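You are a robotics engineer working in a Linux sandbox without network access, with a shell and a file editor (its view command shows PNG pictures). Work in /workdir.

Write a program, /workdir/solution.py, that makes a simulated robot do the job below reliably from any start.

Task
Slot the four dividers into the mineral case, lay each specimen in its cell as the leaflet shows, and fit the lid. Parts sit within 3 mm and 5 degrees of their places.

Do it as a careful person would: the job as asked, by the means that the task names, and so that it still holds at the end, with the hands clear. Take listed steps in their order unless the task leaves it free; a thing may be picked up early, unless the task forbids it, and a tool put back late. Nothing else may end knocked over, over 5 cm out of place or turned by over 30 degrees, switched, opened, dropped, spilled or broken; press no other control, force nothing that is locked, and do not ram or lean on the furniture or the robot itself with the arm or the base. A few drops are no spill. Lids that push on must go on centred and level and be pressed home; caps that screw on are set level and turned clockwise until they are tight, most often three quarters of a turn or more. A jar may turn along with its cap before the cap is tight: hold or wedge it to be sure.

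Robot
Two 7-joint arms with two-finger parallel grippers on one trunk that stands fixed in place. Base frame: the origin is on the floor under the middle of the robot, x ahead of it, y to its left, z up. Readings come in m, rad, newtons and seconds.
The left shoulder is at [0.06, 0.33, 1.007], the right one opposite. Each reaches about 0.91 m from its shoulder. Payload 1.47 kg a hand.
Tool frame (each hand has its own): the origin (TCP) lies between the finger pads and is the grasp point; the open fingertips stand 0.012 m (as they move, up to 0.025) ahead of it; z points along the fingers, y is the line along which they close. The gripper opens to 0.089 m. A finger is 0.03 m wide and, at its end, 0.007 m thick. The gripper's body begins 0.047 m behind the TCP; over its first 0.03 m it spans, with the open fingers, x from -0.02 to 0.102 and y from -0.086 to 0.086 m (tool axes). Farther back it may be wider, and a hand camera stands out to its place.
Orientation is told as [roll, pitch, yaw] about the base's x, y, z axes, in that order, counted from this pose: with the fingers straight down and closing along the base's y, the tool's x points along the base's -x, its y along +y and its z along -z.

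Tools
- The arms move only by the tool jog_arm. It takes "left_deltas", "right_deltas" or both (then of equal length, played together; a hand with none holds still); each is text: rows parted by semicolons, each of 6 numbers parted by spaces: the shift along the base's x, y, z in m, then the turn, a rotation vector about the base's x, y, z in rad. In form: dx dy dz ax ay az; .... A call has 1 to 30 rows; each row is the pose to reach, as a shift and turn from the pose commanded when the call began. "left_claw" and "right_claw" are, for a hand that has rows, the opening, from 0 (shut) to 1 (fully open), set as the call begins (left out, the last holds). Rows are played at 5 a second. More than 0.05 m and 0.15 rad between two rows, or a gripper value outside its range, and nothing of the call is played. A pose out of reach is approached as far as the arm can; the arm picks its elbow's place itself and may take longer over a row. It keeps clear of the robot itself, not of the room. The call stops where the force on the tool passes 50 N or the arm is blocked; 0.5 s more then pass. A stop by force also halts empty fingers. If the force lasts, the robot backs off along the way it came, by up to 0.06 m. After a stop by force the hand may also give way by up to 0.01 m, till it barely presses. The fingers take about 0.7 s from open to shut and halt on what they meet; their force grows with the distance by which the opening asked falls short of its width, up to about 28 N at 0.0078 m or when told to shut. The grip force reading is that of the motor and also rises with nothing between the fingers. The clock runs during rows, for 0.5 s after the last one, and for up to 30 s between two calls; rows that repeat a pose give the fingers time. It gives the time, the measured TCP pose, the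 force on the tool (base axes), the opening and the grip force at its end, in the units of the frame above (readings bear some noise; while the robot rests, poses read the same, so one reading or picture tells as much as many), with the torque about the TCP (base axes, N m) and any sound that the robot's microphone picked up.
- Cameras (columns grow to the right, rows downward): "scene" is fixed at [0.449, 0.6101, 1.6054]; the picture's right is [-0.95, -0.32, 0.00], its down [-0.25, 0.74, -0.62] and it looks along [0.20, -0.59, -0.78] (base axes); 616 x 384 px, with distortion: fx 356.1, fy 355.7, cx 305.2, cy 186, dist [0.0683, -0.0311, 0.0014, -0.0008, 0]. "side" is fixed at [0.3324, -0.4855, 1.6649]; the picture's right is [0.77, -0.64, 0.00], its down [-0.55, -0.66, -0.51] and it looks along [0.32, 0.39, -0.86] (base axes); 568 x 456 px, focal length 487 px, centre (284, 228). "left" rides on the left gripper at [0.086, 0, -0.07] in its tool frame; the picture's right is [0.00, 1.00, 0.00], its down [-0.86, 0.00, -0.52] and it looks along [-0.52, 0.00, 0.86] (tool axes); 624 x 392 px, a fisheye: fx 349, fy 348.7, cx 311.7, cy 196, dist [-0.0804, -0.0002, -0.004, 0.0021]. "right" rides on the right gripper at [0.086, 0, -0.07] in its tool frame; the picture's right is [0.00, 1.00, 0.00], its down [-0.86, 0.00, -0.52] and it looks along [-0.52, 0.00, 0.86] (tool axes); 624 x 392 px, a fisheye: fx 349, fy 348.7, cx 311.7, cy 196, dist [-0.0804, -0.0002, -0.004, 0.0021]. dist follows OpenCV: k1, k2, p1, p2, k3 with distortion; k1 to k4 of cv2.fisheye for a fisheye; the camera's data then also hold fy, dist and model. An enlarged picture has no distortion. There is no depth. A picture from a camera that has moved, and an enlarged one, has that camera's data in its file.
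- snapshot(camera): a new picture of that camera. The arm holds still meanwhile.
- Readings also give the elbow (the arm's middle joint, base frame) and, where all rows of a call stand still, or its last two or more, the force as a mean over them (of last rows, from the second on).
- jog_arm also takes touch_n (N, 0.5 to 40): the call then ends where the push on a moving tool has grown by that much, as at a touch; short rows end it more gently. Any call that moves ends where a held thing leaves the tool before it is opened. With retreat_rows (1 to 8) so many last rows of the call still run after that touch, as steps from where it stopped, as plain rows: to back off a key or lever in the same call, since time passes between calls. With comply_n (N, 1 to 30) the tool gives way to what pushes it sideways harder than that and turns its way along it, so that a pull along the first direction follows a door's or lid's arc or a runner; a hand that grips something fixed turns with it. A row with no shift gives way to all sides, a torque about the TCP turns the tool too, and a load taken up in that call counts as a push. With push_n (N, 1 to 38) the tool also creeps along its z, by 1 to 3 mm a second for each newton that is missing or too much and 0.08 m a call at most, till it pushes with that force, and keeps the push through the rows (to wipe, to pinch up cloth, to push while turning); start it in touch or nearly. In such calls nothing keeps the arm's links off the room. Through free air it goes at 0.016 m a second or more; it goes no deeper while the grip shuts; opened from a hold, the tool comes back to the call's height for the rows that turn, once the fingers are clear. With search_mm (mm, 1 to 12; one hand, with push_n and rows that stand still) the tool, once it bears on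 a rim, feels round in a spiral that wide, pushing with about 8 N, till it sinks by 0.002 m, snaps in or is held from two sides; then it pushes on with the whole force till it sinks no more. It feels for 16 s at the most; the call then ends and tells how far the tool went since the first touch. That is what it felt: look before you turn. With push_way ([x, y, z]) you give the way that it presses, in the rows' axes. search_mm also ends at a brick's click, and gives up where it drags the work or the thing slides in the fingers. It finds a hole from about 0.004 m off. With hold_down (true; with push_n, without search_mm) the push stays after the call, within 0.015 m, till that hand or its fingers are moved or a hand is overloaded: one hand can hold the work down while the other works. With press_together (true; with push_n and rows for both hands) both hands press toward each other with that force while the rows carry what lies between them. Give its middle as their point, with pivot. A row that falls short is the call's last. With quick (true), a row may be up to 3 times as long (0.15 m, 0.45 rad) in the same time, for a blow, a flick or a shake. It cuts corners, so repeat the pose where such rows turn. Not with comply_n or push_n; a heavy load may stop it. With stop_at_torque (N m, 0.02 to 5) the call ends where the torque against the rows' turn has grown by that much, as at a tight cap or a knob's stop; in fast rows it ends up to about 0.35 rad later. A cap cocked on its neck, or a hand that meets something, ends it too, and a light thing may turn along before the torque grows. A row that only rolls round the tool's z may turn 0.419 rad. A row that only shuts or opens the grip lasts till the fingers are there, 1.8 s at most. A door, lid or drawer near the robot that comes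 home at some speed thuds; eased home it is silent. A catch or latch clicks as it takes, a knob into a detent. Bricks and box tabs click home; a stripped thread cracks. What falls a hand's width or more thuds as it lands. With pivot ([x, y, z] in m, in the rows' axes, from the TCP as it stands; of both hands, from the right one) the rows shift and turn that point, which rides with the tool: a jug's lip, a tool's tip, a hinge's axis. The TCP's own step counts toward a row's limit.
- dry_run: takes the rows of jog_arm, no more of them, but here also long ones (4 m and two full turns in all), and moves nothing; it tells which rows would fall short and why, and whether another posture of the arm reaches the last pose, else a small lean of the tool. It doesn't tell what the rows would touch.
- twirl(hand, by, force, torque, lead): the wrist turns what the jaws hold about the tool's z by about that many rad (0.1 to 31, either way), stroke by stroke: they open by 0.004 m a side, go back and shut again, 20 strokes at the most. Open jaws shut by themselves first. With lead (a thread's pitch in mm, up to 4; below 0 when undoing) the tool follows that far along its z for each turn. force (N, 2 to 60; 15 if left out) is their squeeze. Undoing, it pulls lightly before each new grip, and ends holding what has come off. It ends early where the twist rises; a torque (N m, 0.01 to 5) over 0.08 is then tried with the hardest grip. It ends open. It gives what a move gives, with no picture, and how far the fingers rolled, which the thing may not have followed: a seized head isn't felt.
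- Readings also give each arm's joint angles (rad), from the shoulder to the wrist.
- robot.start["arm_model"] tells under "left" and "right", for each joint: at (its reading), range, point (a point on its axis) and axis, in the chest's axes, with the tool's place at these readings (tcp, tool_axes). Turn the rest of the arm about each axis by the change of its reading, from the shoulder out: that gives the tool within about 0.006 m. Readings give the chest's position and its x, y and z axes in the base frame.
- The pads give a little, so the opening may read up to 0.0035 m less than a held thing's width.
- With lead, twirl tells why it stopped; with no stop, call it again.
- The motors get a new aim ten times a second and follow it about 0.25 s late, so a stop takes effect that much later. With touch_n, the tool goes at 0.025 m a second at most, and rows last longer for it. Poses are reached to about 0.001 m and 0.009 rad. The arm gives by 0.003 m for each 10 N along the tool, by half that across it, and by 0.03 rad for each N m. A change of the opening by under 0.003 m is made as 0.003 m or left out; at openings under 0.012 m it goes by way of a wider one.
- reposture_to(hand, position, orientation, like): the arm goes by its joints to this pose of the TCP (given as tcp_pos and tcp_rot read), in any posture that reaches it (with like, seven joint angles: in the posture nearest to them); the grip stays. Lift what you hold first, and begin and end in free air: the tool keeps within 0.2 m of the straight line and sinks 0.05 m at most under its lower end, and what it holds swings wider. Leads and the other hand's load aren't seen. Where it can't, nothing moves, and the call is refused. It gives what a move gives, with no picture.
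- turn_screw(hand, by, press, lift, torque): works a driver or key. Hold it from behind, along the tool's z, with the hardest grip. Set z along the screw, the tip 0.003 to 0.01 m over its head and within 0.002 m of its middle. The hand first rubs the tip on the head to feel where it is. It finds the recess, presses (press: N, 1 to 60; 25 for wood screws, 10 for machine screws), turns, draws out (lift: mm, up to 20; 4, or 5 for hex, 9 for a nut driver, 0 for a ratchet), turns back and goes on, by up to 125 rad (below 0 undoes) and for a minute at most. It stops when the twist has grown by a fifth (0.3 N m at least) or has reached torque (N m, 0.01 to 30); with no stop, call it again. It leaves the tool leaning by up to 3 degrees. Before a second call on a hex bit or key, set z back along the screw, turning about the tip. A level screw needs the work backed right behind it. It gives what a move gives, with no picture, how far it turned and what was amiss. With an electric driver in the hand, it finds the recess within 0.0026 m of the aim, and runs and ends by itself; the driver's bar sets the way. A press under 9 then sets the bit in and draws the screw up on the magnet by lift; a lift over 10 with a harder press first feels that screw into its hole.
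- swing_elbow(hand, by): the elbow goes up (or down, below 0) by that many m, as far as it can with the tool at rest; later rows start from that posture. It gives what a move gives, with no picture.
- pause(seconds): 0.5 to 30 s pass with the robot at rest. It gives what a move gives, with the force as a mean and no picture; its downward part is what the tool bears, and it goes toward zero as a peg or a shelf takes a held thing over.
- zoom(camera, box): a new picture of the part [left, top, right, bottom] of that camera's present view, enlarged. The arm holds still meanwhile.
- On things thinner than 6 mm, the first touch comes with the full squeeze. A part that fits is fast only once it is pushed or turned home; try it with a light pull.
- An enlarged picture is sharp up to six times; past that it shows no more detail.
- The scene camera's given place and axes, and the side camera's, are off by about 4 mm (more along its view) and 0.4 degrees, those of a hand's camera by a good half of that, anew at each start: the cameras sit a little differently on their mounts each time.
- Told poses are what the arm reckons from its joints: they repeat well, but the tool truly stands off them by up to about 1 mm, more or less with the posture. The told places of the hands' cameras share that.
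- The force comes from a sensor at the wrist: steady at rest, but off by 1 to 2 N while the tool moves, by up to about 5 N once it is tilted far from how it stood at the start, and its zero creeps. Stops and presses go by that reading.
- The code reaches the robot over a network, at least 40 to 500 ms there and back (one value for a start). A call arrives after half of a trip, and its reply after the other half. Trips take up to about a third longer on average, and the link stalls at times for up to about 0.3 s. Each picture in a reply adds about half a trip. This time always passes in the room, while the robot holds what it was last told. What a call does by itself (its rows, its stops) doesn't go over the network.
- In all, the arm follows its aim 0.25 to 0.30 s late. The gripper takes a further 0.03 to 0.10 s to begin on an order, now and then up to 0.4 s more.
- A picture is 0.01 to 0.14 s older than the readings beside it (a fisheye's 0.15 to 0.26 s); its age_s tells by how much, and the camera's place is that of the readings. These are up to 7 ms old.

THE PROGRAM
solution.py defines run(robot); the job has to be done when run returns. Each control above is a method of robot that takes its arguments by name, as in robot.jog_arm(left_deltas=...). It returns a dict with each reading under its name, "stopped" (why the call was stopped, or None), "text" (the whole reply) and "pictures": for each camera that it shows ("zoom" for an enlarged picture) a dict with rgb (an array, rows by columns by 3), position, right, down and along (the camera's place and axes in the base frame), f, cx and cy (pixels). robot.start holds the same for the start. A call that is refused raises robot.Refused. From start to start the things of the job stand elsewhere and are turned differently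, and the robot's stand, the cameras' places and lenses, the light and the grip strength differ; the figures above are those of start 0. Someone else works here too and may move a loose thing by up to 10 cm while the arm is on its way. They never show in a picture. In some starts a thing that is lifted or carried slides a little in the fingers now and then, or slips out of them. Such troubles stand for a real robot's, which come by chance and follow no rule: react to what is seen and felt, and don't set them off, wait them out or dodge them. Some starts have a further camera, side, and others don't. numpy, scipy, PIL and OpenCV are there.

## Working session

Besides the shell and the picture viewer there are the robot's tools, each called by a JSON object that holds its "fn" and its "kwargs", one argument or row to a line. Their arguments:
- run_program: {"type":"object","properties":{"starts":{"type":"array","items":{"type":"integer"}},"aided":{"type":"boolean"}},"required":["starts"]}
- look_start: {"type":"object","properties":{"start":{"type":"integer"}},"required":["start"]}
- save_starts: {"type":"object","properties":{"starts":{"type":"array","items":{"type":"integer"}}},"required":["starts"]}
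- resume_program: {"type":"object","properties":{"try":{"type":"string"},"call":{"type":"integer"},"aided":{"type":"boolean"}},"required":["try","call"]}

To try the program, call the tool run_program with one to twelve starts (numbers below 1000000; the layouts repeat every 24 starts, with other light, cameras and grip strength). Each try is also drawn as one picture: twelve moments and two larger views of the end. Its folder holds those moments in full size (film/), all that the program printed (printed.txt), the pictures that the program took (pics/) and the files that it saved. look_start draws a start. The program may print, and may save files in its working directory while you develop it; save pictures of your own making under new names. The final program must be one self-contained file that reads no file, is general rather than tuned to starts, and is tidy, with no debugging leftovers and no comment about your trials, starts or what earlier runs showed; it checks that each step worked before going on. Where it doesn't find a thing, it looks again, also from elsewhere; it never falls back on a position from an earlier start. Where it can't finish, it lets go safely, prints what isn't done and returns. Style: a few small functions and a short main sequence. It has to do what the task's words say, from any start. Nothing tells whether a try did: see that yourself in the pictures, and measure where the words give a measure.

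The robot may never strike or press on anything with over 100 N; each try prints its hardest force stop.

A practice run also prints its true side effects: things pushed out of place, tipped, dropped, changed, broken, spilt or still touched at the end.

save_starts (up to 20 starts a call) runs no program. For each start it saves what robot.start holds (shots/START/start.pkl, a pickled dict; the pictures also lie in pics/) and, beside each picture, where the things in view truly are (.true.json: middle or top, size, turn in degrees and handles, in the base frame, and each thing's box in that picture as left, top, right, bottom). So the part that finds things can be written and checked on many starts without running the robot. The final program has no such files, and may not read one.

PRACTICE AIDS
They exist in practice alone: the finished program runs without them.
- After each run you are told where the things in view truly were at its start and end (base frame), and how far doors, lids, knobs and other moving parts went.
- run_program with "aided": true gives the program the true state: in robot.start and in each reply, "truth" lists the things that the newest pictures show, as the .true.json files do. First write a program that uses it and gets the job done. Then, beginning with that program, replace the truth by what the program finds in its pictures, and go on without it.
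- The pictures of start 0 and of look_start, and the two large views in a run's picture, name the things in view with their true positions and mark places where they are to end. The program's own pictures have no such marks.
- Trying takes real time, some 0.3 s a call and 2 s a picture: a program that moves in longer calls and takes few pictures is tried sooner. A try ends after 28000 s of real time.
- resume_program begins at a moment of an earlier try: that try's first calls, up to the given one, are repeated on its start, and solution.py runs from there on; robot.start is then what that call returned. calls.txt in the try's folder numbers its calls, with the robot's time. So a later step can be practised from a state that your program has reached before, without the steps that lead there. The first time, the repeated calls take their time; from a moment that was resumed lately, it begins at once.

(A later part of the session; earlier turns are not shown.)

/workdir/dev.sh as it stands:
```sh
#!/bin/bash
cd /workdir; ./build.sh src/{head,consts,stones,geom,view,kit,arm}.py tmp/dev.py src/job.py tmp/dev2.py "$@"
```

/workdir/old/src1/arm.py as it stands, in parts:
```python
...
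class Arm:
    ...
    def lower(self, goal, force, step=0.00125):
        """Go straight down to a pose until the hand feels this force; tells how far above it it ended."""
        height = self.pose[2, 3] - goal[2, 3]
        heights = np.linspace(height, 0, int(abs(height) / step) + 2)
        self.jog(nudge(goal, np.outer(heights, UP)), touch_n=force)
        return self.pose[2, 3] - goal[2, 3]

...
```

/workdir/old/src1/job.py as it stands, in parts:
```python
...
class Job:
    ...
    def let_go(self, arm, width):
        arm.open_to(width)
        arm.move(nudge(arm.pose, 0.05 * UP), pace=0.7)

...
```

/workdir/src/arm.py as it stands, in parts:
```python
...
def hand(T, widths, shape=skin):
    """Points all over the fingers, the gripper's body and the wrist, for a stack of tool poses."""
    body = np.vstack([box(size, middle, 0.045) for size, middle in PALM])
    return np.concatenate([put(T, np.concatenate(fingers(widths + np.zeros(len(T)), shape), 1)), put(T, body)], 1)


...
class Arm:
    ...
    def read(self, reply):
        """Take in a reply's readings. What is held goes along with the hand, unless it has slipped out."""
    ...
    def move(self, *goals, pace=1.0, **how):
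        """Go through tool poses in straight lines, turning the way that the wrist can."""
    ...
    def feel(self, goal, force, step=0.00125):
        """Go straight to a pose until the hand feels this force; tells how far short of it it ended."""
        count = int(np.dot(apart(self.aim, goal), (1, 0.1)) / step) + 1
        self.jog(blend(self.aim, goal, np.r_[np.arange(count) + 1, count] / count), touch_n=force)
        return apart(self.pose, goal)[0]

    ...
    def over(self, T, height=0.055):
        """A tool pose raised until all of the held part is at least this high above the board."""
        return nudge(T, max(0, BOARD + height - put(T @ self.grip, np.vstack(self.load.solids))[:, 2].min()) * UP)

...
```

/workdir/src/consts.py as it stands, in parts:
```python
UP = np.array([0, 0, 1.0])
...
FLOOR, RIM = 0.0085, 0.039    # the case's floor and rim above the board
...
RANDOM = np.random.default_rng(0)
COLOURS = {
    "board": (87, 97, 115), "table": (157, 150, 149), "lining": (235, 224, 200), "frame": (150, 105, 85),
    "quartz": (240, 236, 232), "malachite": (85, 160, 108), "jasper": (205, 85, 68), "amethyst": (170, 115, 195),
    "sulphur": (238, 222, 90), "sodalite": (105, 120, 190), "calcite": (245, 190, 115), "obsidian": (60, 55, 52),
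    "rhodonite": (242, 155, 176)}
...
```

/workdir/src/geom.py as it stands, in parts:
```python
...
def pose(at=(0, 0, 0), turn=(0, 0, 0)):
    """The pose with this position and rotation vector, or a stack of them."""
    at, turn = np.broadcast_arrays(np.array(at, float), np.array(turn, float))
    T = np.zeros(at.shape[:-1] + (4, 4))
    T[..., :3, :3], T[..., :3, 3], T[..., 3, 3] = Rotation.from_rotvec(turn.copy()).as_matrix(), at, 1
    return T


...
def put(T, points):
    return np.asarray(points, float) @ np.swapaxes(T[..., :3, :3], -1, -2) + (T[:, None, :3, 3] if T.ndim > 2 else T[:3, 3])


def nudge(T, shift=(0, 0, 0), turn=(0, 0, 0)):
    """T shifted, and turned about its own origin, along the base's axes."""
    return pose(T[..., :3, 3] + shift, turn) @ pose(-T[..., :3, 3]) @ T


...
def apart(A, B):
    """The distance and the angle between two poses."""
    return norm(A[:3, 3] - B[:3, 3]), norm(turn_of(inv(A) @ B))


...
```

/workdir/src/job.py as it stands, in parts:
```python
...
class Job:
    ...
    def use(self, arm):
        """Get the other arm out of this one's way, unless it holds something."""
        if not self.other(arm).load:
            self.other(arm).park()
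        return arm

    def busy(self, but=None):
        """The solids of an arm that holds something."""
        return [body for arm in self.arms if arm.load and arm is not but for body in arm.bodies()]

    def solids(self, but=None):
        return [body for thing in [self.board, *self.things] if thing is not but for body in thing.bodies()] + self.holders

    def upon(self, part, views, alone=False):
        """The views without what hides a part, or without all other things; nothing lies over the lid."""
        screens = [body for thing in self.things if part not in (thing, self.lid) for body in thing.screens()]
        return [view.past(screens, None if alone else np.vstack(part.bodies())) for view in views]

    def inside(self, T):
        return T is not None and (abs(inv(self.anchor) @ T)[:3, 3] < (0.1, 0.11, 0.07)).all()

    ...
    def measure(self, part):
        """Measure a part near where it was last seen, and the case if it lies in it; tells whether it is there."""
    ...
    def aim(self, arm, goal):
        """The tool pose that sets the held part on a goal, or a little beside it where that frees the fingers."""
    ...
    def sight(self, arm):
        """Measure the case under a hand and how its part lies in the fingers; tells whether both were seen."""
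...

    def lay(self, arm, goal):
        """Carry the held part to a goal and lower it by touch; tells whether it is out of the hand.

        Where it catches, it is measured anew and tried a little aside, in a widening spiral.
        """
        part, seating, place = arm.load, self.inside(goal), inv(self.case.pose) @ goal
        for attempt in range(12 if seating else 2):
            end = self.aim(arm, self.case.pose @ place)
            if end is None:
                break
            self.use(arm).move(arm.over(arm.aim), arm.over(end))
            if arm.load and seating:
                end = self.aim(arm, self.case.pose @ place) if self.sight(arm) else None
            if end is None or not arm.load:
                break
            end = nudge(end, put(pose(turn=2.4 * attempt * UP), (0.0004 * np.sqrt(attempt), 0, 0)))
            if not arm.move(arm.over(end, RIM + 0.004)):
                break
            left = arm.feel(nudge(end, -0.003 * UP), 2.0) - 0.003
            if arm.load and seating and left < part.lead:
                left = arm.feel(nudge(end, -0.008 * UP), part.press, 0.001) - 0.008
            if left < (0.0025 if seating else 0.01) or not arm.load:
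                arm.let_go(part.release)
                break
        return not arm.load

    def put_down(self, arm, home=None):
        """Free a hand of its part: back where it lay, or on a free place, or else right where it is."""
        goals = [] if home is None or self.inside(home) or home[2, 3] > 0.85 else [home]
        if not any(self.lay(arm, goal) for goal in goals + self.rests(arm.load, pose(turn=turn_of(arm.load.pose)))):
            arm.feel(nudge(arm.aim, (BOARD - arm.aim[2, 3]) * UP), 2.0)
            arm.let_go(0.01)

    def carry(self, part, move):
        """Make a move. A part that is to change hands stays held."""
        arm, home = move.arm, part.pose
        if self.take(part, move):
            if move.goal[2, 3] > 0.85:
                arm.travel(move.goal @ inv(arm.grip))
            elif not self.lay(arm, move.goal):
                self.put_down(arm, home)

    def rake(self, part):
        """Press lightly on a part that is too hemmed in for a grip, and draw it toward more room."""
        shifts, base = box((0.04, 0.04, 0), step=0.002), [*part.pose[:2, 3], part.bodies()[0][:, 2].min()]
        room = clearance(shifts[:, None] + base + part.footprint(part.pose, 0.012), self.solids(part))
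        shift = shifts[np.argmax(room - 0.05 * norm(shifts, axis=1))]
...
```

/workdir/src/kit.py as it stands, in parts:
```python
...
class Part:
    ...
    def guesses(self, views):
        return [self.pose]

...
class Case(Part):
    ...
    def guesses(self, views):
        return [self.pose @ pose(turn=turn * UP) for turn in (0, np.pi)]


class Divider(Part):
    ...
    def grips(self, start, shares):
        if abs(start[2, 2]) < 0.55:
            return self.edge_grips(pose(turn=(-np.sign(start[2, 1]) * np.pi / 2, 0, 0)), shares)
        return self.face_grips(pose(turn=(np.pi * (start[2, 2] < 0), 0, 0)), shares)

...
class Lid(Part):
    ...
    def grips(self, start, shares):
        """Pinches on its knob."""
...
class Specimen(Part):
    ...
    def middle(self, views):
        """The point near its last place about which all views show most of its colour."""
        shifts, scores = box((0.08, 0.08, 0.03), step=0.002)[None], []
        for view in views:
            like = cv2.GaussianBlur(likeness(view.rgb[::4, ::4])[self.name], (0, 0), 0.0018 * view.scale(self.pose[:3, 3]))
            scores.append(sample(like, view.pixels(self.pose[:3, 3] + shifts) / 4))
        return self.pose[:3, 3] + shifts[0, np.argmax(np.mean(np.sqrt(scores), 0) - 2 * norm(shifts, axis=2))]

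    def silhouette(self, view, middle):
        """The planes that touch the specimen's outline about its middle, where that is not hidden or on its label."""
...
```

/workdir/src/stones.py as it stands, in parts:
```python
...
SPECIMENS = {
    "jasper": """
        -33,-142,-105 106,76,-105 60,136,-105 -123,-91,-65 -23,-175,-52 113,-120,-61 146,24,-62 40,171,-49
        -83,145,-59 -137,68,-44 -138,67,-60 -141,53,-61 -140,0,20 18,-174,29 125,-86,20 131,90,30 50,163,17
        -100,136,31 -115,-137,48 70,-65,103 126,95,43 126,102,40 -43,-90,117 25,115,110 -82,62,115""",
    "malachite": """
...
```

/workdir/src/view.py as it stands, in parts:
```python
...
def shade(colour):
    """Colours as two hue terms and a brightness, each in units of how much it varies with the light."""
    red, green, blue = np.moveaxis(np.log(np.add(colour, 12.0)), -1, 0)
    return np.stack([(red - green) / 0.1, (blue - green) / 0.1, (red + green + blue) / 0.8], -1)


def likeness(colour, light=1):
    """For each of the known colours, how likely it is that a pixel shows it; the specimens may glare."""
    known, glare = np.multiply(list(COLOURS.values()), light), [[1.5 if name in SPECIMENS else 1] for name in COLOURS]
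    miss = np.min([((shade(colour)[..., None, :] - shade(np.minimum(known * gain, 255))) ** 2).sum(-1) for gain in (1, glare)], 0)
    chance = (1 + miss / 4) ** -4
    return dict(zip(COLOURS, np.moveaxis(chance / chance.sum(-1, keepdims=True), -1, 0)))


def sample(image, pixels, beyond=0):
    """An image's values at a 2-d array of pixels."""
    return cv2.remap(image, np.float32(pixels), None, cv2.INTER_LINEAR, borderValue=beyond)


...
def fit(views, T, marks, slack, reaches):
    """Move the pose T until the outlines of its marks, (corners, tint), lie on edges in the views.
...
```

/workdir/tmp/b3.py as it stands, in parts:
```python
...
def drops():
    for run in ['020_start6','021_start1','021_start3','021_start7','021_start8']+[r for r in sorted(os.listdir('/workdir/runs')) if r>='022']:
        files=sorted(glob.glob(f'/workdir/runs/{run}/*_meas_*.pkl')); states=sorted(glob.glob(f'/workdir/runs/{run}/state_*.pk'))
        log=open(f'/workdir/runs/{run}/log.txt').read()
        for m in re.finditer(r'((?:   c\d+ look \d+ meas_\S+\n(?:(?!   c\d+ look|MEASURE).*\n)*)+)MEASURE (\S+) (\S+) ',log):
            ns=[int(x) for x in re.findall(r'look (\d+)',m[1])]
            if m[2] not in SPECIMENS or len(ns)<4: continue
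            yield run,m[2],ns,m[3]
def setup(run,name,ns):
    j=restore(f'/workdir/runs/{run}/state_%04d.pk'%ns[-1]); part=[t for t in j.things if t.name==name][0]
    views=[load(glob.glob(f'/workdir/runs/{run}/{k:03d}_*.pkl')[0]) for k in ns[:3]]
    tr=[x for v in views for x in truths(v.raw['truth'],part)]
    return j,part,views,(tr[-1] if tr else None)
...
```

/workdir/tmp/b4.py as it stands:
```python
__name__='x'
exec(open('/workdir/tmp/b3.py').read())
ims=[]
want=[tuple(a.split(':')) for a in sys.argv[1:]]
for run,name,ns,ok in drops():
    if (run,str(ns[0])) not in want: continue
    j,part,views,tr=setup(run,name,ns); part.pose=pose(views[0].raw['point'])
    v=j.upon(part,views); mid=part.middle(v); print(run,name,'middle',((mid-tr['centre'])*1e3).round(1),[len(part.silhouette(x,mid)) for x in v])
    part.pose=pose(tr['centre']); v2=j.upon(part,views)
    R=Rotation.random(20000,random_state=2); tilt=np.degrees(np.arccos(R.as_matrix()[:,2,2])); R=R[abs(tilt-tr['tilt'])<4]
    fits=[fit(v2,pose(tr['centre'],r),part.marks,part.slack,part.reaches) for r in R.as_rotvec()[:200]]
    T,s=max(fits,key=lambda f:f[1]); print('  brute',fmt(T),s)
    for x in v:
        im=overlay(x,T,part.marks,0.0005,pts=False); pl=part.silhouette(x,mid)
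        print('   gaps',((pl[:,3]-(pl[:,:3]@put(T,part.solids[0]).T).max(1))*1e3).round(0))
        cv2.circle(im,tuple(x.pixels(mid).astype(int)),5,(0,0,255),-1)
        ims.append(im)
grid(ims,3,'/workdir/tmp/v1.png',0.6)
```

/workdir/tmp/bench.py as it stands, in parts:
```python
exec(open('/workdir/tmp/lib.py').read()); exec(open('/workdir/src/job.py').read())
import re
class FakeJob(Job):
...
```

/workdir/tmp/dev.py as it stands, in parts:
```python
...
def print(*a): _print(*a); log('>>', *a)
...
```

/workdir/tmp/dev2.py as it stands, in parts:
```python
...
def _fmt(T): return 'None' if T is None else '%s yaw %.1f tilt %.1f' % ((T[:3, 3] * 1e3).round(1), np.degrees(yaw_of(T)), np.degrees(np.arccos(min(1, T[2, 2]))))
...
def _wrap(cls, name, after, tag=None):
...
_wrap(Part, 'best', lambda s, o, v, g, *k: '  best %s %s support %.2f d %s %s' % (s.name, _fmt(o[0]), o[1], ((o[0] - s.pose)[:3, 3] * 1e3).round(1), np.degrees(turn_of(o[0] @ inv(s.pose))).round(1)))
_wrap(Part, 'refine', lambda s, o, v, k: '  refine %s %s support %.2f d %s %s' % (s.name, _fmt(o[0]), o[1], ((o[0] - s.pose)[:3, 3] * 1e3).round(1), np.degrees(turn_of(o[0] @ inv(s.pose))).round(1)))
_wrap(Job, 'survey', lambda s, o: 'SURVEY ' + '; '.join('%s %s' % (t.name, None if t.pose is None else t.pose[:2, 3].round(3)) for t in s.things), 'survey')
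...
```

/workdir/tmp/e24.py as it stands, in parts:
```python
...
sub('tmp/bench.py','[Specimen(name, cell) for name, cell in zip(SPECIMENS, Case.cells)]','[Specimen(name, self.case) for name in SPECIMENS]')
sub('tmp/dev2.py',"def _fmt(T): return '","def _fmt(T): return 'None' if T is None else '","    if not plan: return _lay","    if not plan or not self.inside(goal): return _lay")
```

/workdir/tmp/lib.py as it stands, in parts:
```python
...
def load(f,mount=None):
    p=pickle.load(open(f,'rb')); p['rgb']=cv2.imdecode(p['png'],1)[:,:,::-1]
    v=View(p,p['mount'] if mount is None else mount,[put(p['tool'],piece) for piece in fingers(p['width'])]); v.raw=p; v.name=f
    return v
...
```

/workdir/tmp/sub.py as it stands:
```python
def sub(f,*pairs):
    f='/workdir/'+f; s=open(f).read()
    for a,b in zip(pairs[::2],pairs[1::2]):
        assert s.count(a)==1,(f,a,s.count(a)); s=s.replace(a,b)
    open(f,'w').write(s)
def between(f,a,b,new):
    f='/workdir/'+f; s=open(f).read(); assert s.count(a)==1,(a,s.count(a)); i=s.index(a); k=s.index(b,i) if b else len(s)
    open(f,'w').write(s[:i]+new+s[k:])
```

View /workdir/tmp/v1.png

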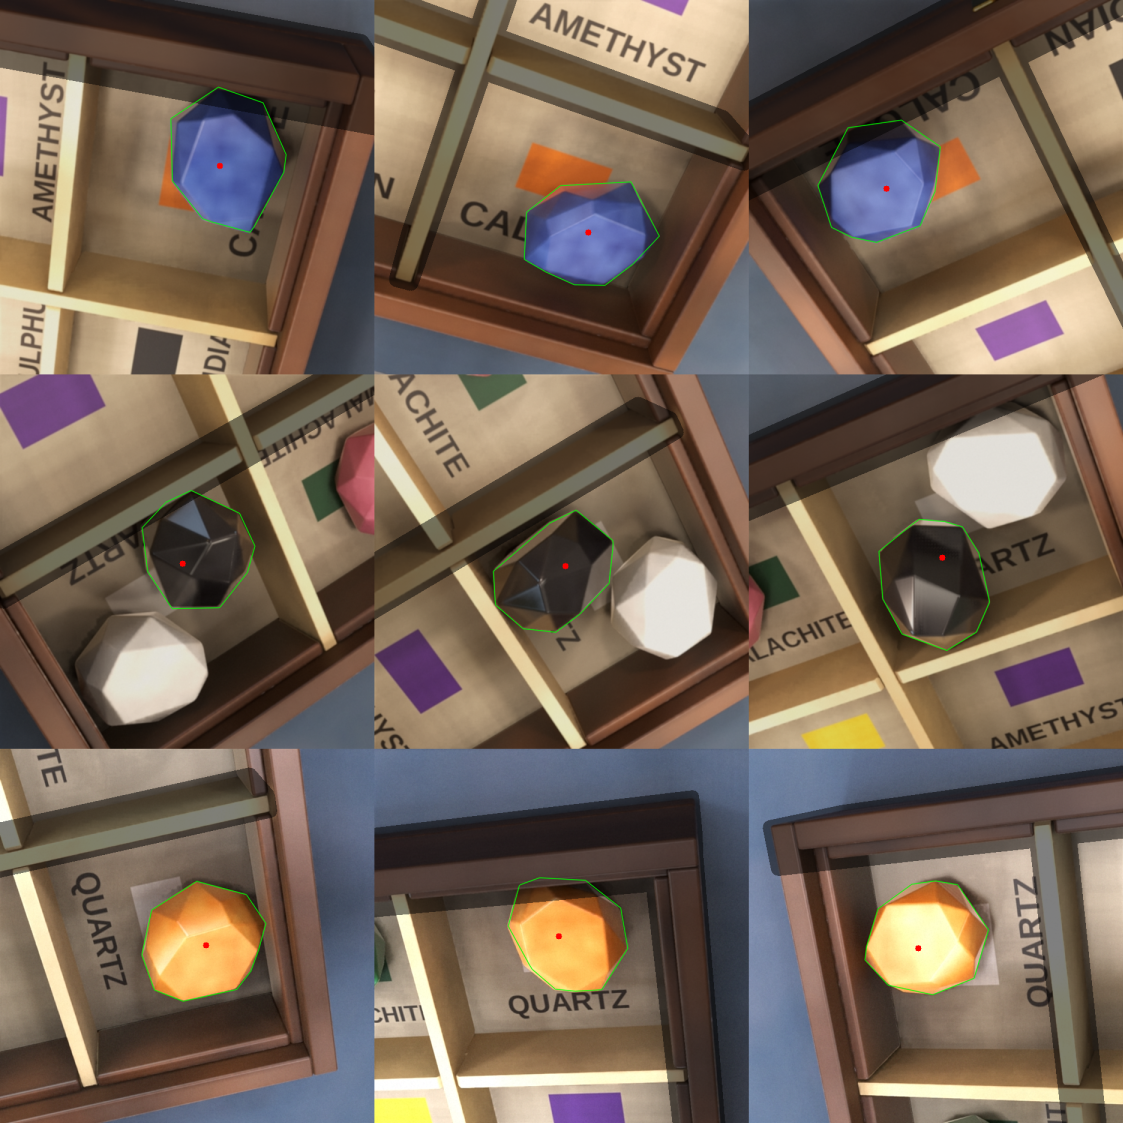

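```bash
cd /workdir && cat > tmp/e.py <<'E'
exec(open('/workdir/tmp/sub.py').read())
between('src/view.py','def likeness(','def sample(','''def likeness(colour, light=1):
    """For each of the known colours, how likely it is that a pixel shows it; the specimens may also glare."""
    chance, glossy = 0, np.isin(list(COLOURS), list(SPECIMENS))
    for gain, weight in ((light, 1), (1.5, 0.4 * glossy)):
        known = shade(np.minimum(np.multiply(list(COLOURS.values()), gain), 255))
        chance = chance + weight * (1 + ((shade(colour)[..., None, :] - known) ** 2).sum(-1) / 4) ** -4
    return dict(zip(COLOURS, np.moveaxis(chance / chance.sum(-1, keepdims=True), -1, 0)))


''')
E
python3 tmp/e.py; python3 tmp/s5.py
cat > tmp/b5.py <<'E'
__name__='x'
exec(open('/workdir/tmp/b3.py').read())
# find and store the true poses
out={}
for k,(run,name,ns,ok) in enumerate(drops()):
    if k%2!=int(sys.argv[1]): continue
    j,part,views,tr=setup(run,name,ns)
    if tr is None or norm(views[0].raw['point']-tr['centre'])>0.04: continue
    part.pose=pose(tr['centre']); v2=j.upon(part,views)
    T,s=part.measure(v2)
    if s<0.5:
        R=Rotation.random(20000,random_state=2); tilt=np.degrees(np.arccos(R.as_matrix()[:,2,2])); R=R[abs(tilt-tr['tilt'])<4]
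        T,s=max([fit(v2,pose(tr['centre'],r),part.marks,part.slack,part.reaches) for r in R.as_rotvec()[:250]],key=lambda f:f[1])
    if s>0.5: out[run,ns[0]]=T
    else: print('none',run,ns)
pickle.dump(out,open('tmp/true%s.pk'%sys.argv[1],'wb'))
E
export OMP_NUM_THREADS=1; (python3 tmp/b5.py 0 & python3 tmp/b5.py 1; wait)
```

```text
start0 jasp 0.87/0.13 mala 0.80/0.17 quar 0.46/0.08 soda 0.83/0.13 sulp 0.67/0.07 amet 0.78/0.14 rhod 0.69/0.13 obsi 0.72/0.30 calc 0.63/0.10 1 1
start3 jasp 0.78/0.13 mala 0.81/0.17 quar 0.49/0.28 soda 0.80/0.19 sulp 0.84/0.14 amet 0.80/0.13 rhod 0.73/0.15 obsi 0.59/0.34 calc 0.60/0.10 1 1
start0 jasp 0.86/0.14 mala 0.79/0.18 quar 0.57/0.09 soda 0.84/0.22 sulp 0.53/0.14 amet 0.80/0.15 rhod 0.79/0.15 obsi 0.68/0.33 calc 0.71/0.15 1 1
start2 jasp 0.77/0.13 mala 0.86/0.20 quar 0.37/0.13 soda 0.74/0.24 sulp 0.61/0.14 amet 0.81/0.14 rhod 0.57/0.07 obsi 0.67/0.34 calc 0.62/0.27 1 1
start4 jasp 0.89/0.14 mala 0.87/0.22 quar 0.50/0.17 soda 0.80/0.16 sulp 0.79/0.11 amet 0.82/0.15 rhod 0.82/0.15 obsi 0.72/0.35 calc 0.77/0.14 1 1
start5 jasp 0.85/0.13 mala 0.84/0.18 quar 0.56/0.06 soda 0.81/0.24 sulp 0.75/0.18 amet 0.86/0.15 rhod 0.78/0.14 obsi 0.75/0.34 calc 0.63/0.14 1 1
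start6 jasp 0.83/0.14 mala 0.79/0.19 quar 0.43/0.19 soda 0.76/0.18 sulp 0.87/0.18 amet 0.85/0.14 rhod 0.84/0.15 obsi 0.70/0.35 calc 0.74/0.15 1 1
start1 jasp 0.70/0.14 mala 0.88/0.19 quar 0.49/0.09 soda 0.84/0.14 sulp 0.47/0.03 amet 0.88/0.15 rhod 0.85/0.11 obsi 0.73/0.33 calc 0.46/0.15 1 1
start3 jasp 0.64/0.13 mala 0.83/0.17 quar 0.48/0.16 soda 0.80/0.13 sulp 0.85/0.09 amet 0.74/0.13 rhod 0.71/0.15 obsi 0.60/0.36 calc 0.59/0.14 1 1
start7 jasp 0.69/0.14 mala 0.89/0.19 quar 0.46/0.08 soda 0.83/0.23 sulp 0.43/0.12 amet 0.86/0.15 rhod 0.81/0.14 obsi 0.79/0.36 calc 0.75/0.17 1 1
start8 jasp 0.84/0.13 mala 0.79/0.19 quar 0.14/0.15!![0.52 0.19] soda 0.80/0.19 sulp 0.47/0.22 amet 0.69/0.31 rhod 0.50/0.12 obsi 0.70/0.29 calc 0.58/0.20 1 1
```

```bash
cd /workdir && cat > tmp/e.py <<'E'
exec(open('/workdir/tmp/sub.py').read())
between('src/view.py','def likeness(','def sample(','''def likeness(colour, light=1):
    """For each of the known colours, how likely it is that a pixel shows it; the specimens may also glare."""
    known, glossy = np.array(list(COLOURS.values())), np.isin(list(COLOURS), list(SPECIMENS))
    chance = sum(weight * (1 + ((shade(colour)[..., None, :] - shade(lit)) ** 2).sum(-1) / 4) ** -4
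                 for lit, weight in ((light * known, 1), (np.minimum(1.5 * known, 255), 0.4 * glossy)))
    return dict(zip(COLOURS, np.moveaxis(chance / chance.sum(-1, keepdims=True), -1, 0)))


''')
E
python3 tmp/e.py; python3 tmp/s5.py
cat > tmp/b6.py <<'E'
__name__='x'
exec(open('/workdir/tmp/b3.py').read())
true={**pickle.load(open('tmp/true0.pk','rb')),**pickle.load(open('tmp/true1.pk','rb'))}
data=[]
for k,(run,name,ns,ok) in enumerate(drops()):
    if (run,ns[0]) not in true: continue
    j,part,views,tr=setup(run,name,ns); part.pose=pose(views[0].raw['point'])
    v=j.upon(part,views); mid=part.middle(v); planes=np.vstack([part.silhouette(x,mid) for x in v])
    data.append((run,ns[0],name,mid,planes,true[run,ns[0]]))
pickle.dump(data,open('tmp/planes.pk','wb'))
E
python3 tmp/b6.py
cat > tmp/b7.py <<'E'
exec(open('/workdir/tmp/bench.py').read())
j=FakeJob()
def rank(self,middle,planes,T,under,last):
    across, offset = planes[:, :3], planes[:, 3] - planes[:, :3] @ middle
    gaps = offset - np.vstack([(across @ turns @ self.solids[0].T).max(2) for turns in np.array_split(self.turns, 20)])
    shifts, squares = np.zeros((len(gaps), 3)), (across[:, :, None] * across[:, None]).reshape(-1, 9)
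    for spread in (0.003, 0.0015, 0.001, last):
        miss=gaps - shifts @ across.T
        weights = 1 / (1 + (miss / (spread*np.where(miss<0,under,1))) ** 2)
        w=weights/np.where(miss<0,under,1)**2
        shifts = np.linalg.solve((w @ squares).reshape(-1, 3, 3) + 0.02 * np.eye(3), (w * gaps @ across)[..., None])[..., 0]
    order=np.argsort(-weights.sum(1))[:1000]
    ang=Rotation.from_matrix(self.turns[order]@T[:3,:3].T).magnitude()
    ok=np.flatnonzero((ang<0.2)&(norm(middle+shifts[order]-T[:3,3],axis=1)<0.003))
    return ok[0] if len(ok) else 999
for run,n,name,mid,planes,T in pickle.load(open('tmp/planes.pk','rb')):
    part=[s for s in j.specimens if s.name==name][0]
    r=[rank(part,mid,planes,T,u,l) for u,l in ((1,0.0005),(2,0.0005),(3,0.0005),(2,0.0003),(5,0.0004))]
    if max(r)>0: print(run,n,name,r)
E
python3 tmp/b7.py
```

```text
start0 jasp 0.87/0.13 mala 0.80/0.17 quar 0.52/0.06 soda 0.84/0.13 sulp 0.73/0.08 amet 0.79/0.14 rhod 0.76/0.12 obsi 0.72/0.31 calc 0.60/0.13 1 1
start3 jasp 0.78/0.13 mala 0.81/0.17 quar 0.49/0.28 soda 0.80/0.19 sulp 0.84/0.14 amet 0.80/0.13 rhod 0.73/0.15 obsi 0.59/0.34 calc 0.60/0.10 1 1
start0 jasp 0.86/0.14 mala 0.80/0.18 quar 0.57/0.07 soda 0.84/0.22 sulp 0.60/0.15 amet 0.81/0.15 rhod 0.81/0.14 obsi 0.68/0.34 calc 0.69/0.14 1 1
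start2 jasp 0.76/0.12 mala 0.86/0.20 quar 0.40/0.12 soda 0.75/0.23 sulp 0.65/0.06 amet 0.81/0.14 rhod 0.57/0.05 obsi 0.68/0.35 calc 0.69/0.30 1 1
start4 jasp 0.89/0.14 mala 0.87/0.22 quar 0.53/0.20 soda 0.80/0.16 sulp 0.83/0.10 amet 0.82/0.15 rhod 0.82/0.14 obsi 0.72/0.35 calc 0.77/0.15 1 1
start5 jasp 0.85/0.13 mala 0.84/0.18 quar 0.56/0.06 soda 0.81/0.24 sulp 0.79/0.17 amet 0.86/0.15 rhod 0.82/0.13 obsi 0.75/0.34 calc 0.66/0.15 1 1
start6 jasp 0.83/0.14 mala 0.79/0.19 quar 0.43/0.19 soda 0.76/0.18 sulp 0.87/0.18 amet 0.85/0.14 rhod 0.84/0.15 obsi 0.70/0.35 calc 0.74/0.15 1 1
start1 jasp 0.69/0.14 mala 0.88/0.19 quar 0.49/0.09 soda 0.85/0.14 sulp 0.48/0.11 amet 0.89/0.15 rhod 0.85/0.09 obsi 0.73/0.34 calc 0.46/0.15 1 1
start3 jasp 0.64/0.13 mala 0.83/0.17 quar 0.48/0.17 soda 0.80/0.13 sulp 0.85/0.09 amet 0.74/0.13 rhod 0.71/0.15 obsi 0.60/0.36 calc 0.59/0.14 1 1
start7 jasp 0.69/0.14 mala 0.89/0.19 quar 0.49/0.07 soda 0.83/0.23 sulp 0.49/0.16 amet 0.87/0.15 rhod 0.84/0.13 obsi 0.79/0.36 calc 0.70/0.15 1 1
start8 jasp 0.83/0.11 mala 0.79/0.19 quar 0.23/0.16![0.52 0.21] soda 0.82/0.19 sulp 0.51/0.20 amet 0.69/0.14 rhod 0.70/0.09 obsi 0.71/0.29 calc 0.58/0.17 1 1
020_start6 57 sulphur [999, 999, 999, 999, 112]
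021_start1 112 jasper [149, 55, 49, 37, 40]
021_start1 142 sodalite [11, 48, 999, 104, 999]
021_start1 232 obsidian [999, 445, 200, 578, 38]
021_start1 242 calcite [1, 0, 0, 0, 0]
021_start3 93 malachite [2, 0, 0, 0, 0]
021_start7 95 malachite [4, 153, 329, 247, 396]
021_start7 185 amethyst [1, 7, 4, 5, 1]
021_start7 205 obsidian [706, 999, 999, 999, 809]
021_start7 215 calcite [3, 0, 0, 0, 0]
021_start8 89 malachite [999, 291, 94, 266, 37]
021_start8 120 quartz [225, 999, 999, 999, 999]
021_start8 220 obsidian [291, 71, 36, 77, 25]
```

```bash
cd /workdir && cat > tmp/b7.py <<'E'
__name__='x'
exec(open('/workdir/tmp/b3.py').read())
D={(r,n):x for r,n,*x in pickle.load(open('tmp/planes.pk','rb'))}
def rank(self,v,middle,planes,T,under,last,sep):
    across, offset = planes[:, :3], planes[:, 3] - planes[:, :3] @ middle
    gaps = offset - np.vstack([(across @ turns @ self.solids[0].T).max(2) for turns in np.array_split(self.turns, 20)])
    shifts, squares = np.zeros((len(gaps), 3)), (across[:, :, None] * across[:, None]).reshape(-1, 9)
    for spread in (0.003, 0.0015, 0.001, last):
        miss=gaps - shifts @ across.T
        weights = 1 / (1 + (miss / (spread*np.where(miss<0,under,1))) ** 2)
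        w=weights/np.where(miss<0,under,1)**2
        shifts = np.linalg.solve((w @ squares).reshape(-1, 3, 3) + 0.02 * np.eye(3), (w * gaps @ across)[..., None])[..., 0]
    score=weights.sum(1); score[:126]+=0.03*len(planes)
    for k in range(200):
        b=score.argmax(); score[(self.turns*self.turns[b]).sum((1,2))>1+2*np.cos(sep)]=-1
        G=pose(middle+shifts[b],Rotation.from_matrix(self.turns[b]).as_rotvec())
        if apart(G,T)[1]<0.5:
            F,s=fit(v,G,self.marks,self.slack,self.reaches)
            if s>0.5: return k
    return 999
for k,(run,name,ns,ok) in enumerate(drops()):
    if (run,ns[0]) not in D or k%2!=int(sys.argv[1]): continue
    j,part,views,tr=setup(run,name,ns); part.pose=pose(views[0].raw['point']); v=j.upon(part,views)
    _,mid,planes,T=D[run,ns[0]]
    r=[rank(part,v,mid,planes,T,u,l,sep) for u,l,sep in ((1,0.0005,0.2),(2,0.0005,0.2),(4,0.0004,0.2),(1,0.0005,0.3),(2,0.0005,0.3),(4,0.0004,0.3))]
    if max(r)>0: print(run,ns[0],name,r)
E
export OMP_NUM_THREADS=1; (python3 tmp/b7.py 0 & python3 tmp/b7.py 1; wait)
```

```text
021_start1 112 jasper [29, 12, 4, 24, 10, 4]
021_start1 232 obsidian [175, 94, 31, 129, 51, 27]
021_start7 95 malachite [3, 48, 123, 3, 28, 67]
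021_start8 89 malachite [72, 53, 15, 48, 32, 9]
020_start6 57 sulphur [999, 999, 40, 999, 999, 24]
021_start1 142 sodalite [7, 4, 14, 7, 4, 6]
021_start7 185 amethyst [1, 2, 2, 1, 2, 2]
021_start7 205 obsidian [190, 174, 136, 105, 83, 101]
021_start8 120 quartz [71, 89, 999, 43, 49, 999]
021_start8 220 obsidian [92, 27, 6, 188, 71, 4]
```

```bash
cd /workdir && cat > tmp/e.py <<'E'
exec(open('/workdir/tmp/sub.py').read())
between('src/kit.py','''    def guesses(self, views):
        """The last pose, and the turns''','''    def grips(self, start, shares):
        """Grips from all''','''    def guesses(self, views):
        """The last pose, then turns of all kinds, by how well they fill its silhouettes; glossy rims may be missing there."""
        yield self.pose
        middle = self.middle(views)
        planes = np.vstack([self.silhouette(view, middle) for view in views])
        across, offset = planes[:, :3], planes[:, 3] - planes[:, :3] @ middle
        gaps = offset - np.vstack([(across @ turns @ self.solids[0].T).max(2) for turns in np.array_split(self.turns, 20)])
        shifts, squares = np.zeros((len(gaps), 3)), (across[:, :, None] * across[:, None]).reshape(-1, 9)
        for spread in (0.003, 0.0015, 0.001, 0.0004):
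            misses = gaps - shifts @ across.T
            strictness = np.where(misses < 0, 0.1, 1)
            matches = 1 / (1 + strictness * (misses / spread) ** 2)
            weights = strictness * matches
            shifts = np.linalg.solve((weights @ squares).reshape(-1, 3, 3) + 0.02 * np.eye(3), (weights * gaps @ across)[..., None])[..., 0]
        scores = matches.sum(1) + 0.1 * len(planes) * (self.turns[:, 2, 2] > 0.9999)
        for _ in range(250):
            best = scores.argmax()
            scores[(self.turns * self.turns[best]).sum((1, 2)) > 1 + 2 * np.cos(0.3)] = -1
            yield pose(middle + shifts[best], Rotation.from_matrix(self.turns[best]).as_rotvec())

    def measure(self, views, guesses=None):
        fits = (fit(views, T, self.marks, self.slack, self.reaches) for T in guesses or self.guesses(views))
        return next((found for found in fits if found[1] > self.proof), (self.pose, 0))

''')
E
python3 tmp/e.py
export OMP_NUM_THREADS=1; (python3 tmp/b3.py all 0 > tmp/o0.txt & python3 tmp/b3.py all 1 > tmp/o1.txt; wait); cat tmp/o0.txt tmp/o1.txt | sort | grep -v "  [01]s"
grep -h "best .* divider\|feel\|^TAKE\|^CARRY" runs/021_start1/log.txt | grep -v "support 0.[0-4]" | head -90 | cut -c1-150
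```

```text
0 of 17
021_start1 142 sodal aim off 15 s 0.72 d 1.2 dt -0 tilt 169  2s
021_start1 232 obsid aim off 6 s 0.68 d 1.6 dt -0 tilt 75  4s
021_start8 120 quart aim off 12 s 0.00 d 12.3 dt 0 tilt 0 MISS 5s
021_start8 200 ameth aim off 12 s 0.75 d 2.2 dt 0 tilt 80 FALSE 0s
2 of 18
  best far long divider [590.3 220.6 759.9] yaw -89.7 tilt 0.6 support 0.84 d [ 0.3 -1.4 -0.1] [0.1 0.6 0.3] (0s)
  best far long divider [590.3 220.6 759.9] yaw -89.7 tilt 0.6 support 0.84 d [0. 0. 0.] [ 0. -0. -0.] (0s)
  feel 3N left 0.9 (0s)
TAKE far long divider True width 3.9 (4.0) (0s)
  best far long divider [705.7 -44.5 813.8] yaw -89.5 tilt 0.2 support 0.97 d [ 0.   0.3 -1.3] [ 0.3 -0.2 -0.1] (0s)
  feel 2N left 25.0 (0s)
  best far long divider [706.4 -44.2 815.4] yaw -89.6 tilt 0.5 support 0.97 d [ 0.1 -0.1 -0.2] [-0.1 -0.1  0. ] (0s)
  feel 2N left 3.2 (0s)
  feel 6N left 8.2 (0s)
CARRY far long divider off [-0.4 -0.5  0.2] mm [ 0.   0.1 -0. ] deg (3s)
  best far long divider [705.8 -44.3 768.6] yaw -89.9 tilt 0.3 support 0.88 d [ 0.4 -0.2 -0.1] [-0.  -0.3  0.1] (0s)
  best far long divider [705.8 -44.4 768.6] yaw -89.9 tilt 0.3 support 0.87 d [ 0.  -0.1  0. ] [-0. -0. -0.] (0s)
  best near long divider [550.4 220.7 760. ] yaw -89.7 tilt 0.1 support 0.90 d [ 0.4  4.7 -0. ] [0.1 0.  0.3] (0s)
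  best near long divider [550.4 220.8 760. ] yaw -89.7 tilt 0.1 support 0.90 d [0. 0. 0.] [-0.  0.  0.] (0s)
  feel 3N left 0.3 (0s)
TAKE near long divider True width 3.9 (4.0) (0s)
  best near long divider [645.  -46.2 816.7] yaw -90.0 tilt 0.2 support 0.67 d [ 0.3 -1.8  1.7] [ 0.1 -0.  -0.3] (0s)
  feel 2N left 35.4 (0s)
  best near long divider [644.3 -42.2 813.7] yaw -89.6 tilt 0.2 support 0.78 d [-0.3  2.  -1.4] [-0.1  0.   0. ] (0s)
  feel 2N left 32.3 (0s)
  best near long divider [644.6 -44.1 814.6] yaw -89.6 tilt 0.5 support 0.84 d [-0.2  0.5 -0.2] [0.2 0.  0. ] (0s)
  feel 2N left 25.1 (0s)
  best near long divider [644.3 -43.7 815.2] yaw -89.6 tilt 0.1 support 0.84 d [-0.4  0.6 -0.1] [ 0.1 -0.   0. ] (0s)
  feel 2N left 33.9 (0s)
  best near long divider [644.5 -42.8 814.4] yaw -89.5 tilt 0.1 support 0.87 d [-0.3  0.8  0.2] [ 0.1 -0.   0. ] (0s)
  feel 2N left 33.2 (0s)
  best near long divider [644.4 -43.  814.8] yaw -89.6 tilt 0.4 support 0.77 d [-0.4  0.8 -1.5] [0.2 0.1 0.1] (0s)
  feel 2N left 32.3 (0s)
  best near long divider [644.  -44.  814.7] yaw -89.6 tilt 0.4 support 0.84 d [-0.7  0.4 -0.5] [ 0.4 -0.   0. ] (0s)
  feel 2N left 33.7 (0s)
  best near long divider [644.5 -42.7 814.7] yaw -89.6 tilt 0.1 support 0.82 d [-0.3  1.5 -1. ] [0.2 0.  0. ] (0s)
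  feel 2N left 24.3 (0s)
  feel 6N left 8.2 (0s)
CARRY near long divider off [ 0.9 -0.2  0.2] mm [-0.  -0.3  0. ] deg (11s)
  best near long divider [645.3 -45.6 769.1] yaw -89.8 tilt 0.2 support 0.89 d [ 0.3 -0.1  0.4] [ 0.5 -0.1  0. ] (0s)
  best near long divider [645.3 -45.9 769.1] yaw -89.8 tilt 0.2 support 0.87 d [-0.  -0.4 -0. ] [-0.  0. -0.] (0s)
  best left short divider [ 810.6 -309.3  760.4] yaw -90.0 tilt 0.3 support 0.89 d [-3.4 -3.3  0.4] [ 0.2  0.2 -0. ] (0s)
  best left short divider [ 810.6 -309.3  760.4] yaw -90.0 tilt 0.2 support 0.89 d [ 0. -0.  0.] [ 0. -0. -0.] (0s)
  feel 3N left 0.6 (0s)
TAKE left short divider True width 3.9 (4.0) (0s)
  best left short divider [675.1 -10.3 815.8] yaw -180.0 tilt 0.3 support 0.88 d [0.2 0.6 0.4] [0.2 0.1 0.3] (0s)
  feel 2N left 32.4 (0s)
  best left short divider [674.9 -10.7 813.9] yaw 179.6 tilt 0.1 support 0.90 d [-0.2  0.1 -1.6] [ 0.1 -0.2  0.1] (0s)
  feel 2N left 32.7 (0s)
  best left short divider [675.  -10.7 814.9] yaw -179.9 tilt 0.3 support 0.88 d [ 0.4  0.4 -0.2] [ 0.2 -0.3  0.1] (0s)
  feel 2N left 3.4 (0s)
  feel 6N left 8.3 (0s)
CARRY left short divider off [0.4 0.4 0.3] mm [ 0.  -0.1  0.3] deg (4s)
  best left short divider [674.6 -10.5 768.3] yaw 179.7 tilt 0.2 support 0.89 d [ 0.   0.5 -0.5] [ 0.  -0.2 -0.4] (0s)
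  best left short divider [674.6 -10.5 768.3] yaw 179.7 tilt 0.2 support 0.90 d [ 0. -0. -0.] [0. 0. 0.] (0s)
  best right short divider [ 768.3 -310.3  760.3] yaw -90.2 tilt 0.3 support 0.86 d [-5.7 -4.3  0.3] [ 0.2  0.3 -0.2] (0s)
  best right short divider [ 768.3 -310.3  760.3] yaw -90.2 tilt 0.3 support 0.86 d [-0. -0.  0.] [-0.  0. -0.] (0s)
  feel 3N left 0.4 (0s)
TAKE right short divider True width 3.9 (4.0) (0s)
  best right short divider [675.8 -78.7 814.9] yaw -179.9 tilt 0.4 support 0.88 d [0.5 0.2 0.7] [0.2 0.1 0. ] (0s)
  feel 2N left 33.6 (0s)
  best right short divider [674.9 -78.7 814.1] yaw 179.6 tilt 0.3 support 0.84 d [ 0.1  0.4 -0.4] [ 0.2 -0.2  0. ] (0s)
  feel 2N left 25.3 (0s)
  best right short divider [675.  -78.8 815.2] yaw -179.8 tilt 0.3 support 0.87 d [ 0.1  0.1 -0.7] [ 0.2 -0.2  0. ] (0s)
  feel 2N left 33.2 (0s)
  best right short divider [675.  -78.8 813.3] yaw 179.6 tilt 0.3 support 0.84 d [-0.   0.4 -1.8] [ 0.2 -0.4  0. ] (0s)
  feel 2N left 33.8 (0s)
  best right short divider [675.  -78.5 814.6] yaw 179.7 tilt 0.4 support 0.93 d [ 0.1  0.  -0.4] [ 0.2 -0.3  0.1] (0s)
  feel 2N left 3.3 (0s)
  feel 6N left 8.3 (0s)
CARRY right short divider off [0.4 0.2 0.3] mm [-0.1 -0.2  0.3] deg (8s)
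  best right short divider [674.5 -78.6 768.4] yaw 179.6 tilt 0.5 support 0.91 d [-0.   0.5 -0.4] [ 0.4 -0.3 -0.5] (0s)
  best right short divider [674.5 -78.6 768.4] yaw 179.6 tilt 0.5 support 0.91 d [-0. -0.  0.] [ 0.  0. -0.] (0s)
  feel 3N left 0.5 (0s)
TAKE jasper True width 33.5 (33.9) (0s)
  feel 3N left 0.4 (0s)
TAKE malachite True width 34.7 (35.0) (0s)
  feel 3N left 0.4 (0s)
TAKE quartz True width 34.7 (34.7) (0s)
  feel 3N left 0.7 (0s)
TAKE sodalite True width 32.0 (32.3) (0s)
  feel 3N left 0.6 (0s)
TAKE amethyst True width 35.5 (35.6) (0s)
  feel 3N left 0.7 (0s)
TAKE rhodonite True width 30.0 (30.3) (0s)
  feel 3N left 0.4 (0s)
TAKE obsidian True width 30.0 (30.2) (0s)
  feel 3N left 0.3 (0s)
TAKE calcite True width 34.7 (34.9) (0s)
```

```bash
cd /workdir && cat > tmp/e.py <<'E'
exec(open('/workdir/tmp/sub.py').read())
sub('src/kit.py','scores = matches.sum(1) + 0.1 * len(planes) * (self.turns[:, 2, 2] > 0.9999)','scores = matches.mean(1) + (self.turns[:, 2, 2] > 0.9999)',
'"""The last pose, then turns of all kinds, by how well they fill its silhouettes; glossy rims may be missing there."""','"""The last pose, then upright turns and all others, by how well they fill its silhouettes, which may lack a glossy rim."""')
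between('src/job.py','    def lay(self','    def put_down(','''    def lower(self, arm, end, seating):
        """Lower the held part by touch and let it go. Where it catches, it is tried a little aside."""
        part = arm.load
        for tap in range(6 if seating else 1):
            aside = nudge(end, put(pose(turn=RANDOM.uniform(0, 2 * np.pi) * UP), (0.0004 * np.sqrt(tap), 0, 0)))
            if not (arm.load and arm.move(arm.over(aside, RIM + 0.004))):
                return
            left = arm.feel(nudge(aside, -0.003 * UP), 2.0) - 0.003
            if arm.load and seating and left < part.lead:
                left = arm.feel(nudge(aside, -0.008 * UP), part.press, 0.001) - 0.008
            if left < (0.0025 if seating else 0.01) or not arm.load:
                arm.let_go(part.release)

    def lay(self, arm, goal):
        """Carry the held part to a goal and set it down there; tells whether it is out of the hand."""
        seating, place = self.inside(goal), inv(self.case.pose) @ goal
        for _ in range(4 if seating else 2):
            end = self.aim(arm, self.case.pose @ place) if arm.load else None
            if end is None:
                break
            self.use(arm).move(arm.over(arm.aim), arm.over(end))
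            if arm.load and seating:
                end = self.aim(arm, self.case.pose @ place) if self.sight(arm) else None
            if end is None:
                break
            self.lower(arm, end, seating)
        return not arm.load

''')
sub('src/job.py','''            elif not self.lay(arm, move.goal):
                self.put_down(arm, home)
''','''            elif not self.lay(arm, move.goal):
                self.put_down(arm, home)
        elif not self.busy():
            for other in self.specimens:
                if other is not part and other.pose is not None and apart(other.pose, home)[0] < 0.075:
                    self.measure(other)
''','"""Make a move. A part that is to change hands stays held."""','"""Make a move; a part that is to change hands stays held. Where it can\'t be taken, its neighbours are measured."""')
sub('tmp/dev2.py',"_wrap(Part, 'refine'","_wrap(Specimen, 'measure', lambda s, o, v, *k: '  fit %s %s support %.2f' % (s.name, _fmt(o[0]), o[1]))\n_wrap(Part, 'refine'")
E
python3 tmp/e.py
export OMP_NUM_THREADS=1; (python3 tmp/b3.py all 0 > tmp/o0.txt & python3 tmp/b3.py all 1 > tmp/o1.txt; wait); cat tmp/o0.txt tmp/o1.txt | sort | grep -v "  [012]s"
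cat > tmp/b8.py <<'E'
__name__='x'
exec(open('/workdir/tmp/b3.py').read())
for k,(run,name,ns,ok) in enumerate(drops()):
    if k%6!=int(sys.argv[1]): continue
    j,part,views,tr=setup(run,name,ns)
    if tr is None: continue
    out=[]
    for other in j.specimens[k%3::3]:
        if other is part: continue
        other.pose=pose(tr['centre']); other.name=part.name; v=j.upon(other,views)
        out.append(max(fit(v,T,other.marks,other.slack,other.reaches)[1] for T in other.guesses(v)))
    print(run,name,np.round(out,2))
E
(python3 tmp/b8.py 0 & python3 tmp/b8.py 1; wait)
```

```text
0 of 17
021_start1 142 sodal aim off 15 s 0.72 d 1.2 dt -0 tilt 169  3s
021_start1 232 obsid aim off 6 s 0.68 d 1.6 dt -0 tilt 75  6s
021_start8 120 quart aim off 12 s 0.00 d 12.3 dt 0 tilt 0 MISS 7s
021_start8 200 ameth aim off 12 s 0.75 d 2.2 dt 0 tilt 80 FALSE 1s
2 of 18
020_start6 sulphur [0.29 0.32]
021_start1 sodalite [0.29 0.29 0.31]
021_start3 malachite [0.35 0.37]
021_start3 obsidian [0.36 0.31]
021_start7 amethyst [0.33 0.32 0.32]
021_start8 quartz [0.32 0.34 0.35]
020_start6 sulphur [0.32 0.3  0.36]
021_start1 quartz [0.36 0.29 0.37]
021_start3 jasper [0.37 0.35]
021_start3 rhodonite [0.27 0.31]
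021_start7 sodalite [0.31 0.35]
021_start8 malachite [0.34 0.35 0.35]
021_start8 calcite [0.37 0.35 0.39]
```

```bash
cd /workdir && python3 tmp/b4.py 021_start8:120
```

```text
021_start8 quartz middle [ 2.6 -2.7  4.3] [32, 24, 24]
  brute [667.3  86.8 767.2] yaw -103.2 tilt 0.4 0.696
   gaps [-1. -1. -1. -1. -1. -0. -0. -0.  0.  0.  0.  0.  0.  1.  1.  0.  0.  0.  0.  0. -0. -0. -0. -0. -0. -1. -1. -1. -1. -1. -1. -1.]
   gaps [-1. -0. -0. -1. -1. -0. -1. -1. -1. -0. -0. -0. -0.  0. -5. -3. -3. -3. -3. -2. -1.  0. -0. -0.]
   gaps [-0. -0. -0. -0. -0. -0.  3.  7.  8.  8.  8.  9.  9.  7.  5.  3. -1. -3. -3. -3. -4. -3. -1. -0.]
```

View /workdir/tmp/v1.png

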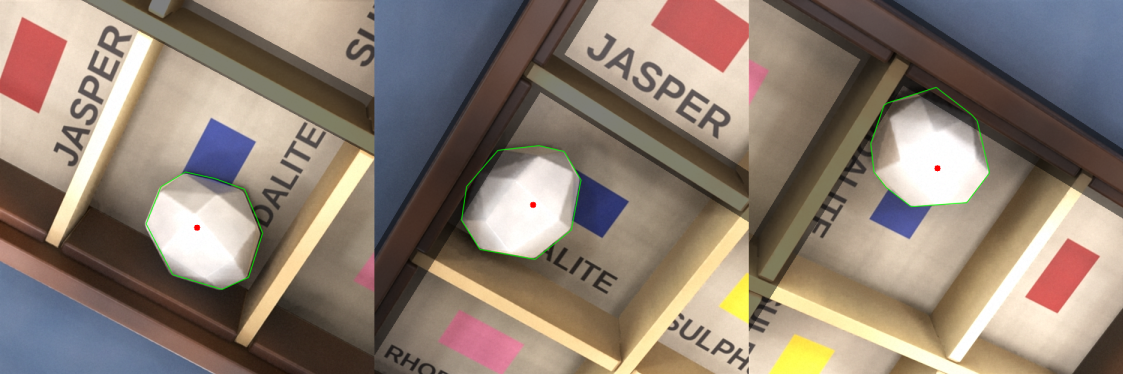

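```bash
cd /workdir && ./dev.sh
```

```text
(no output)
```

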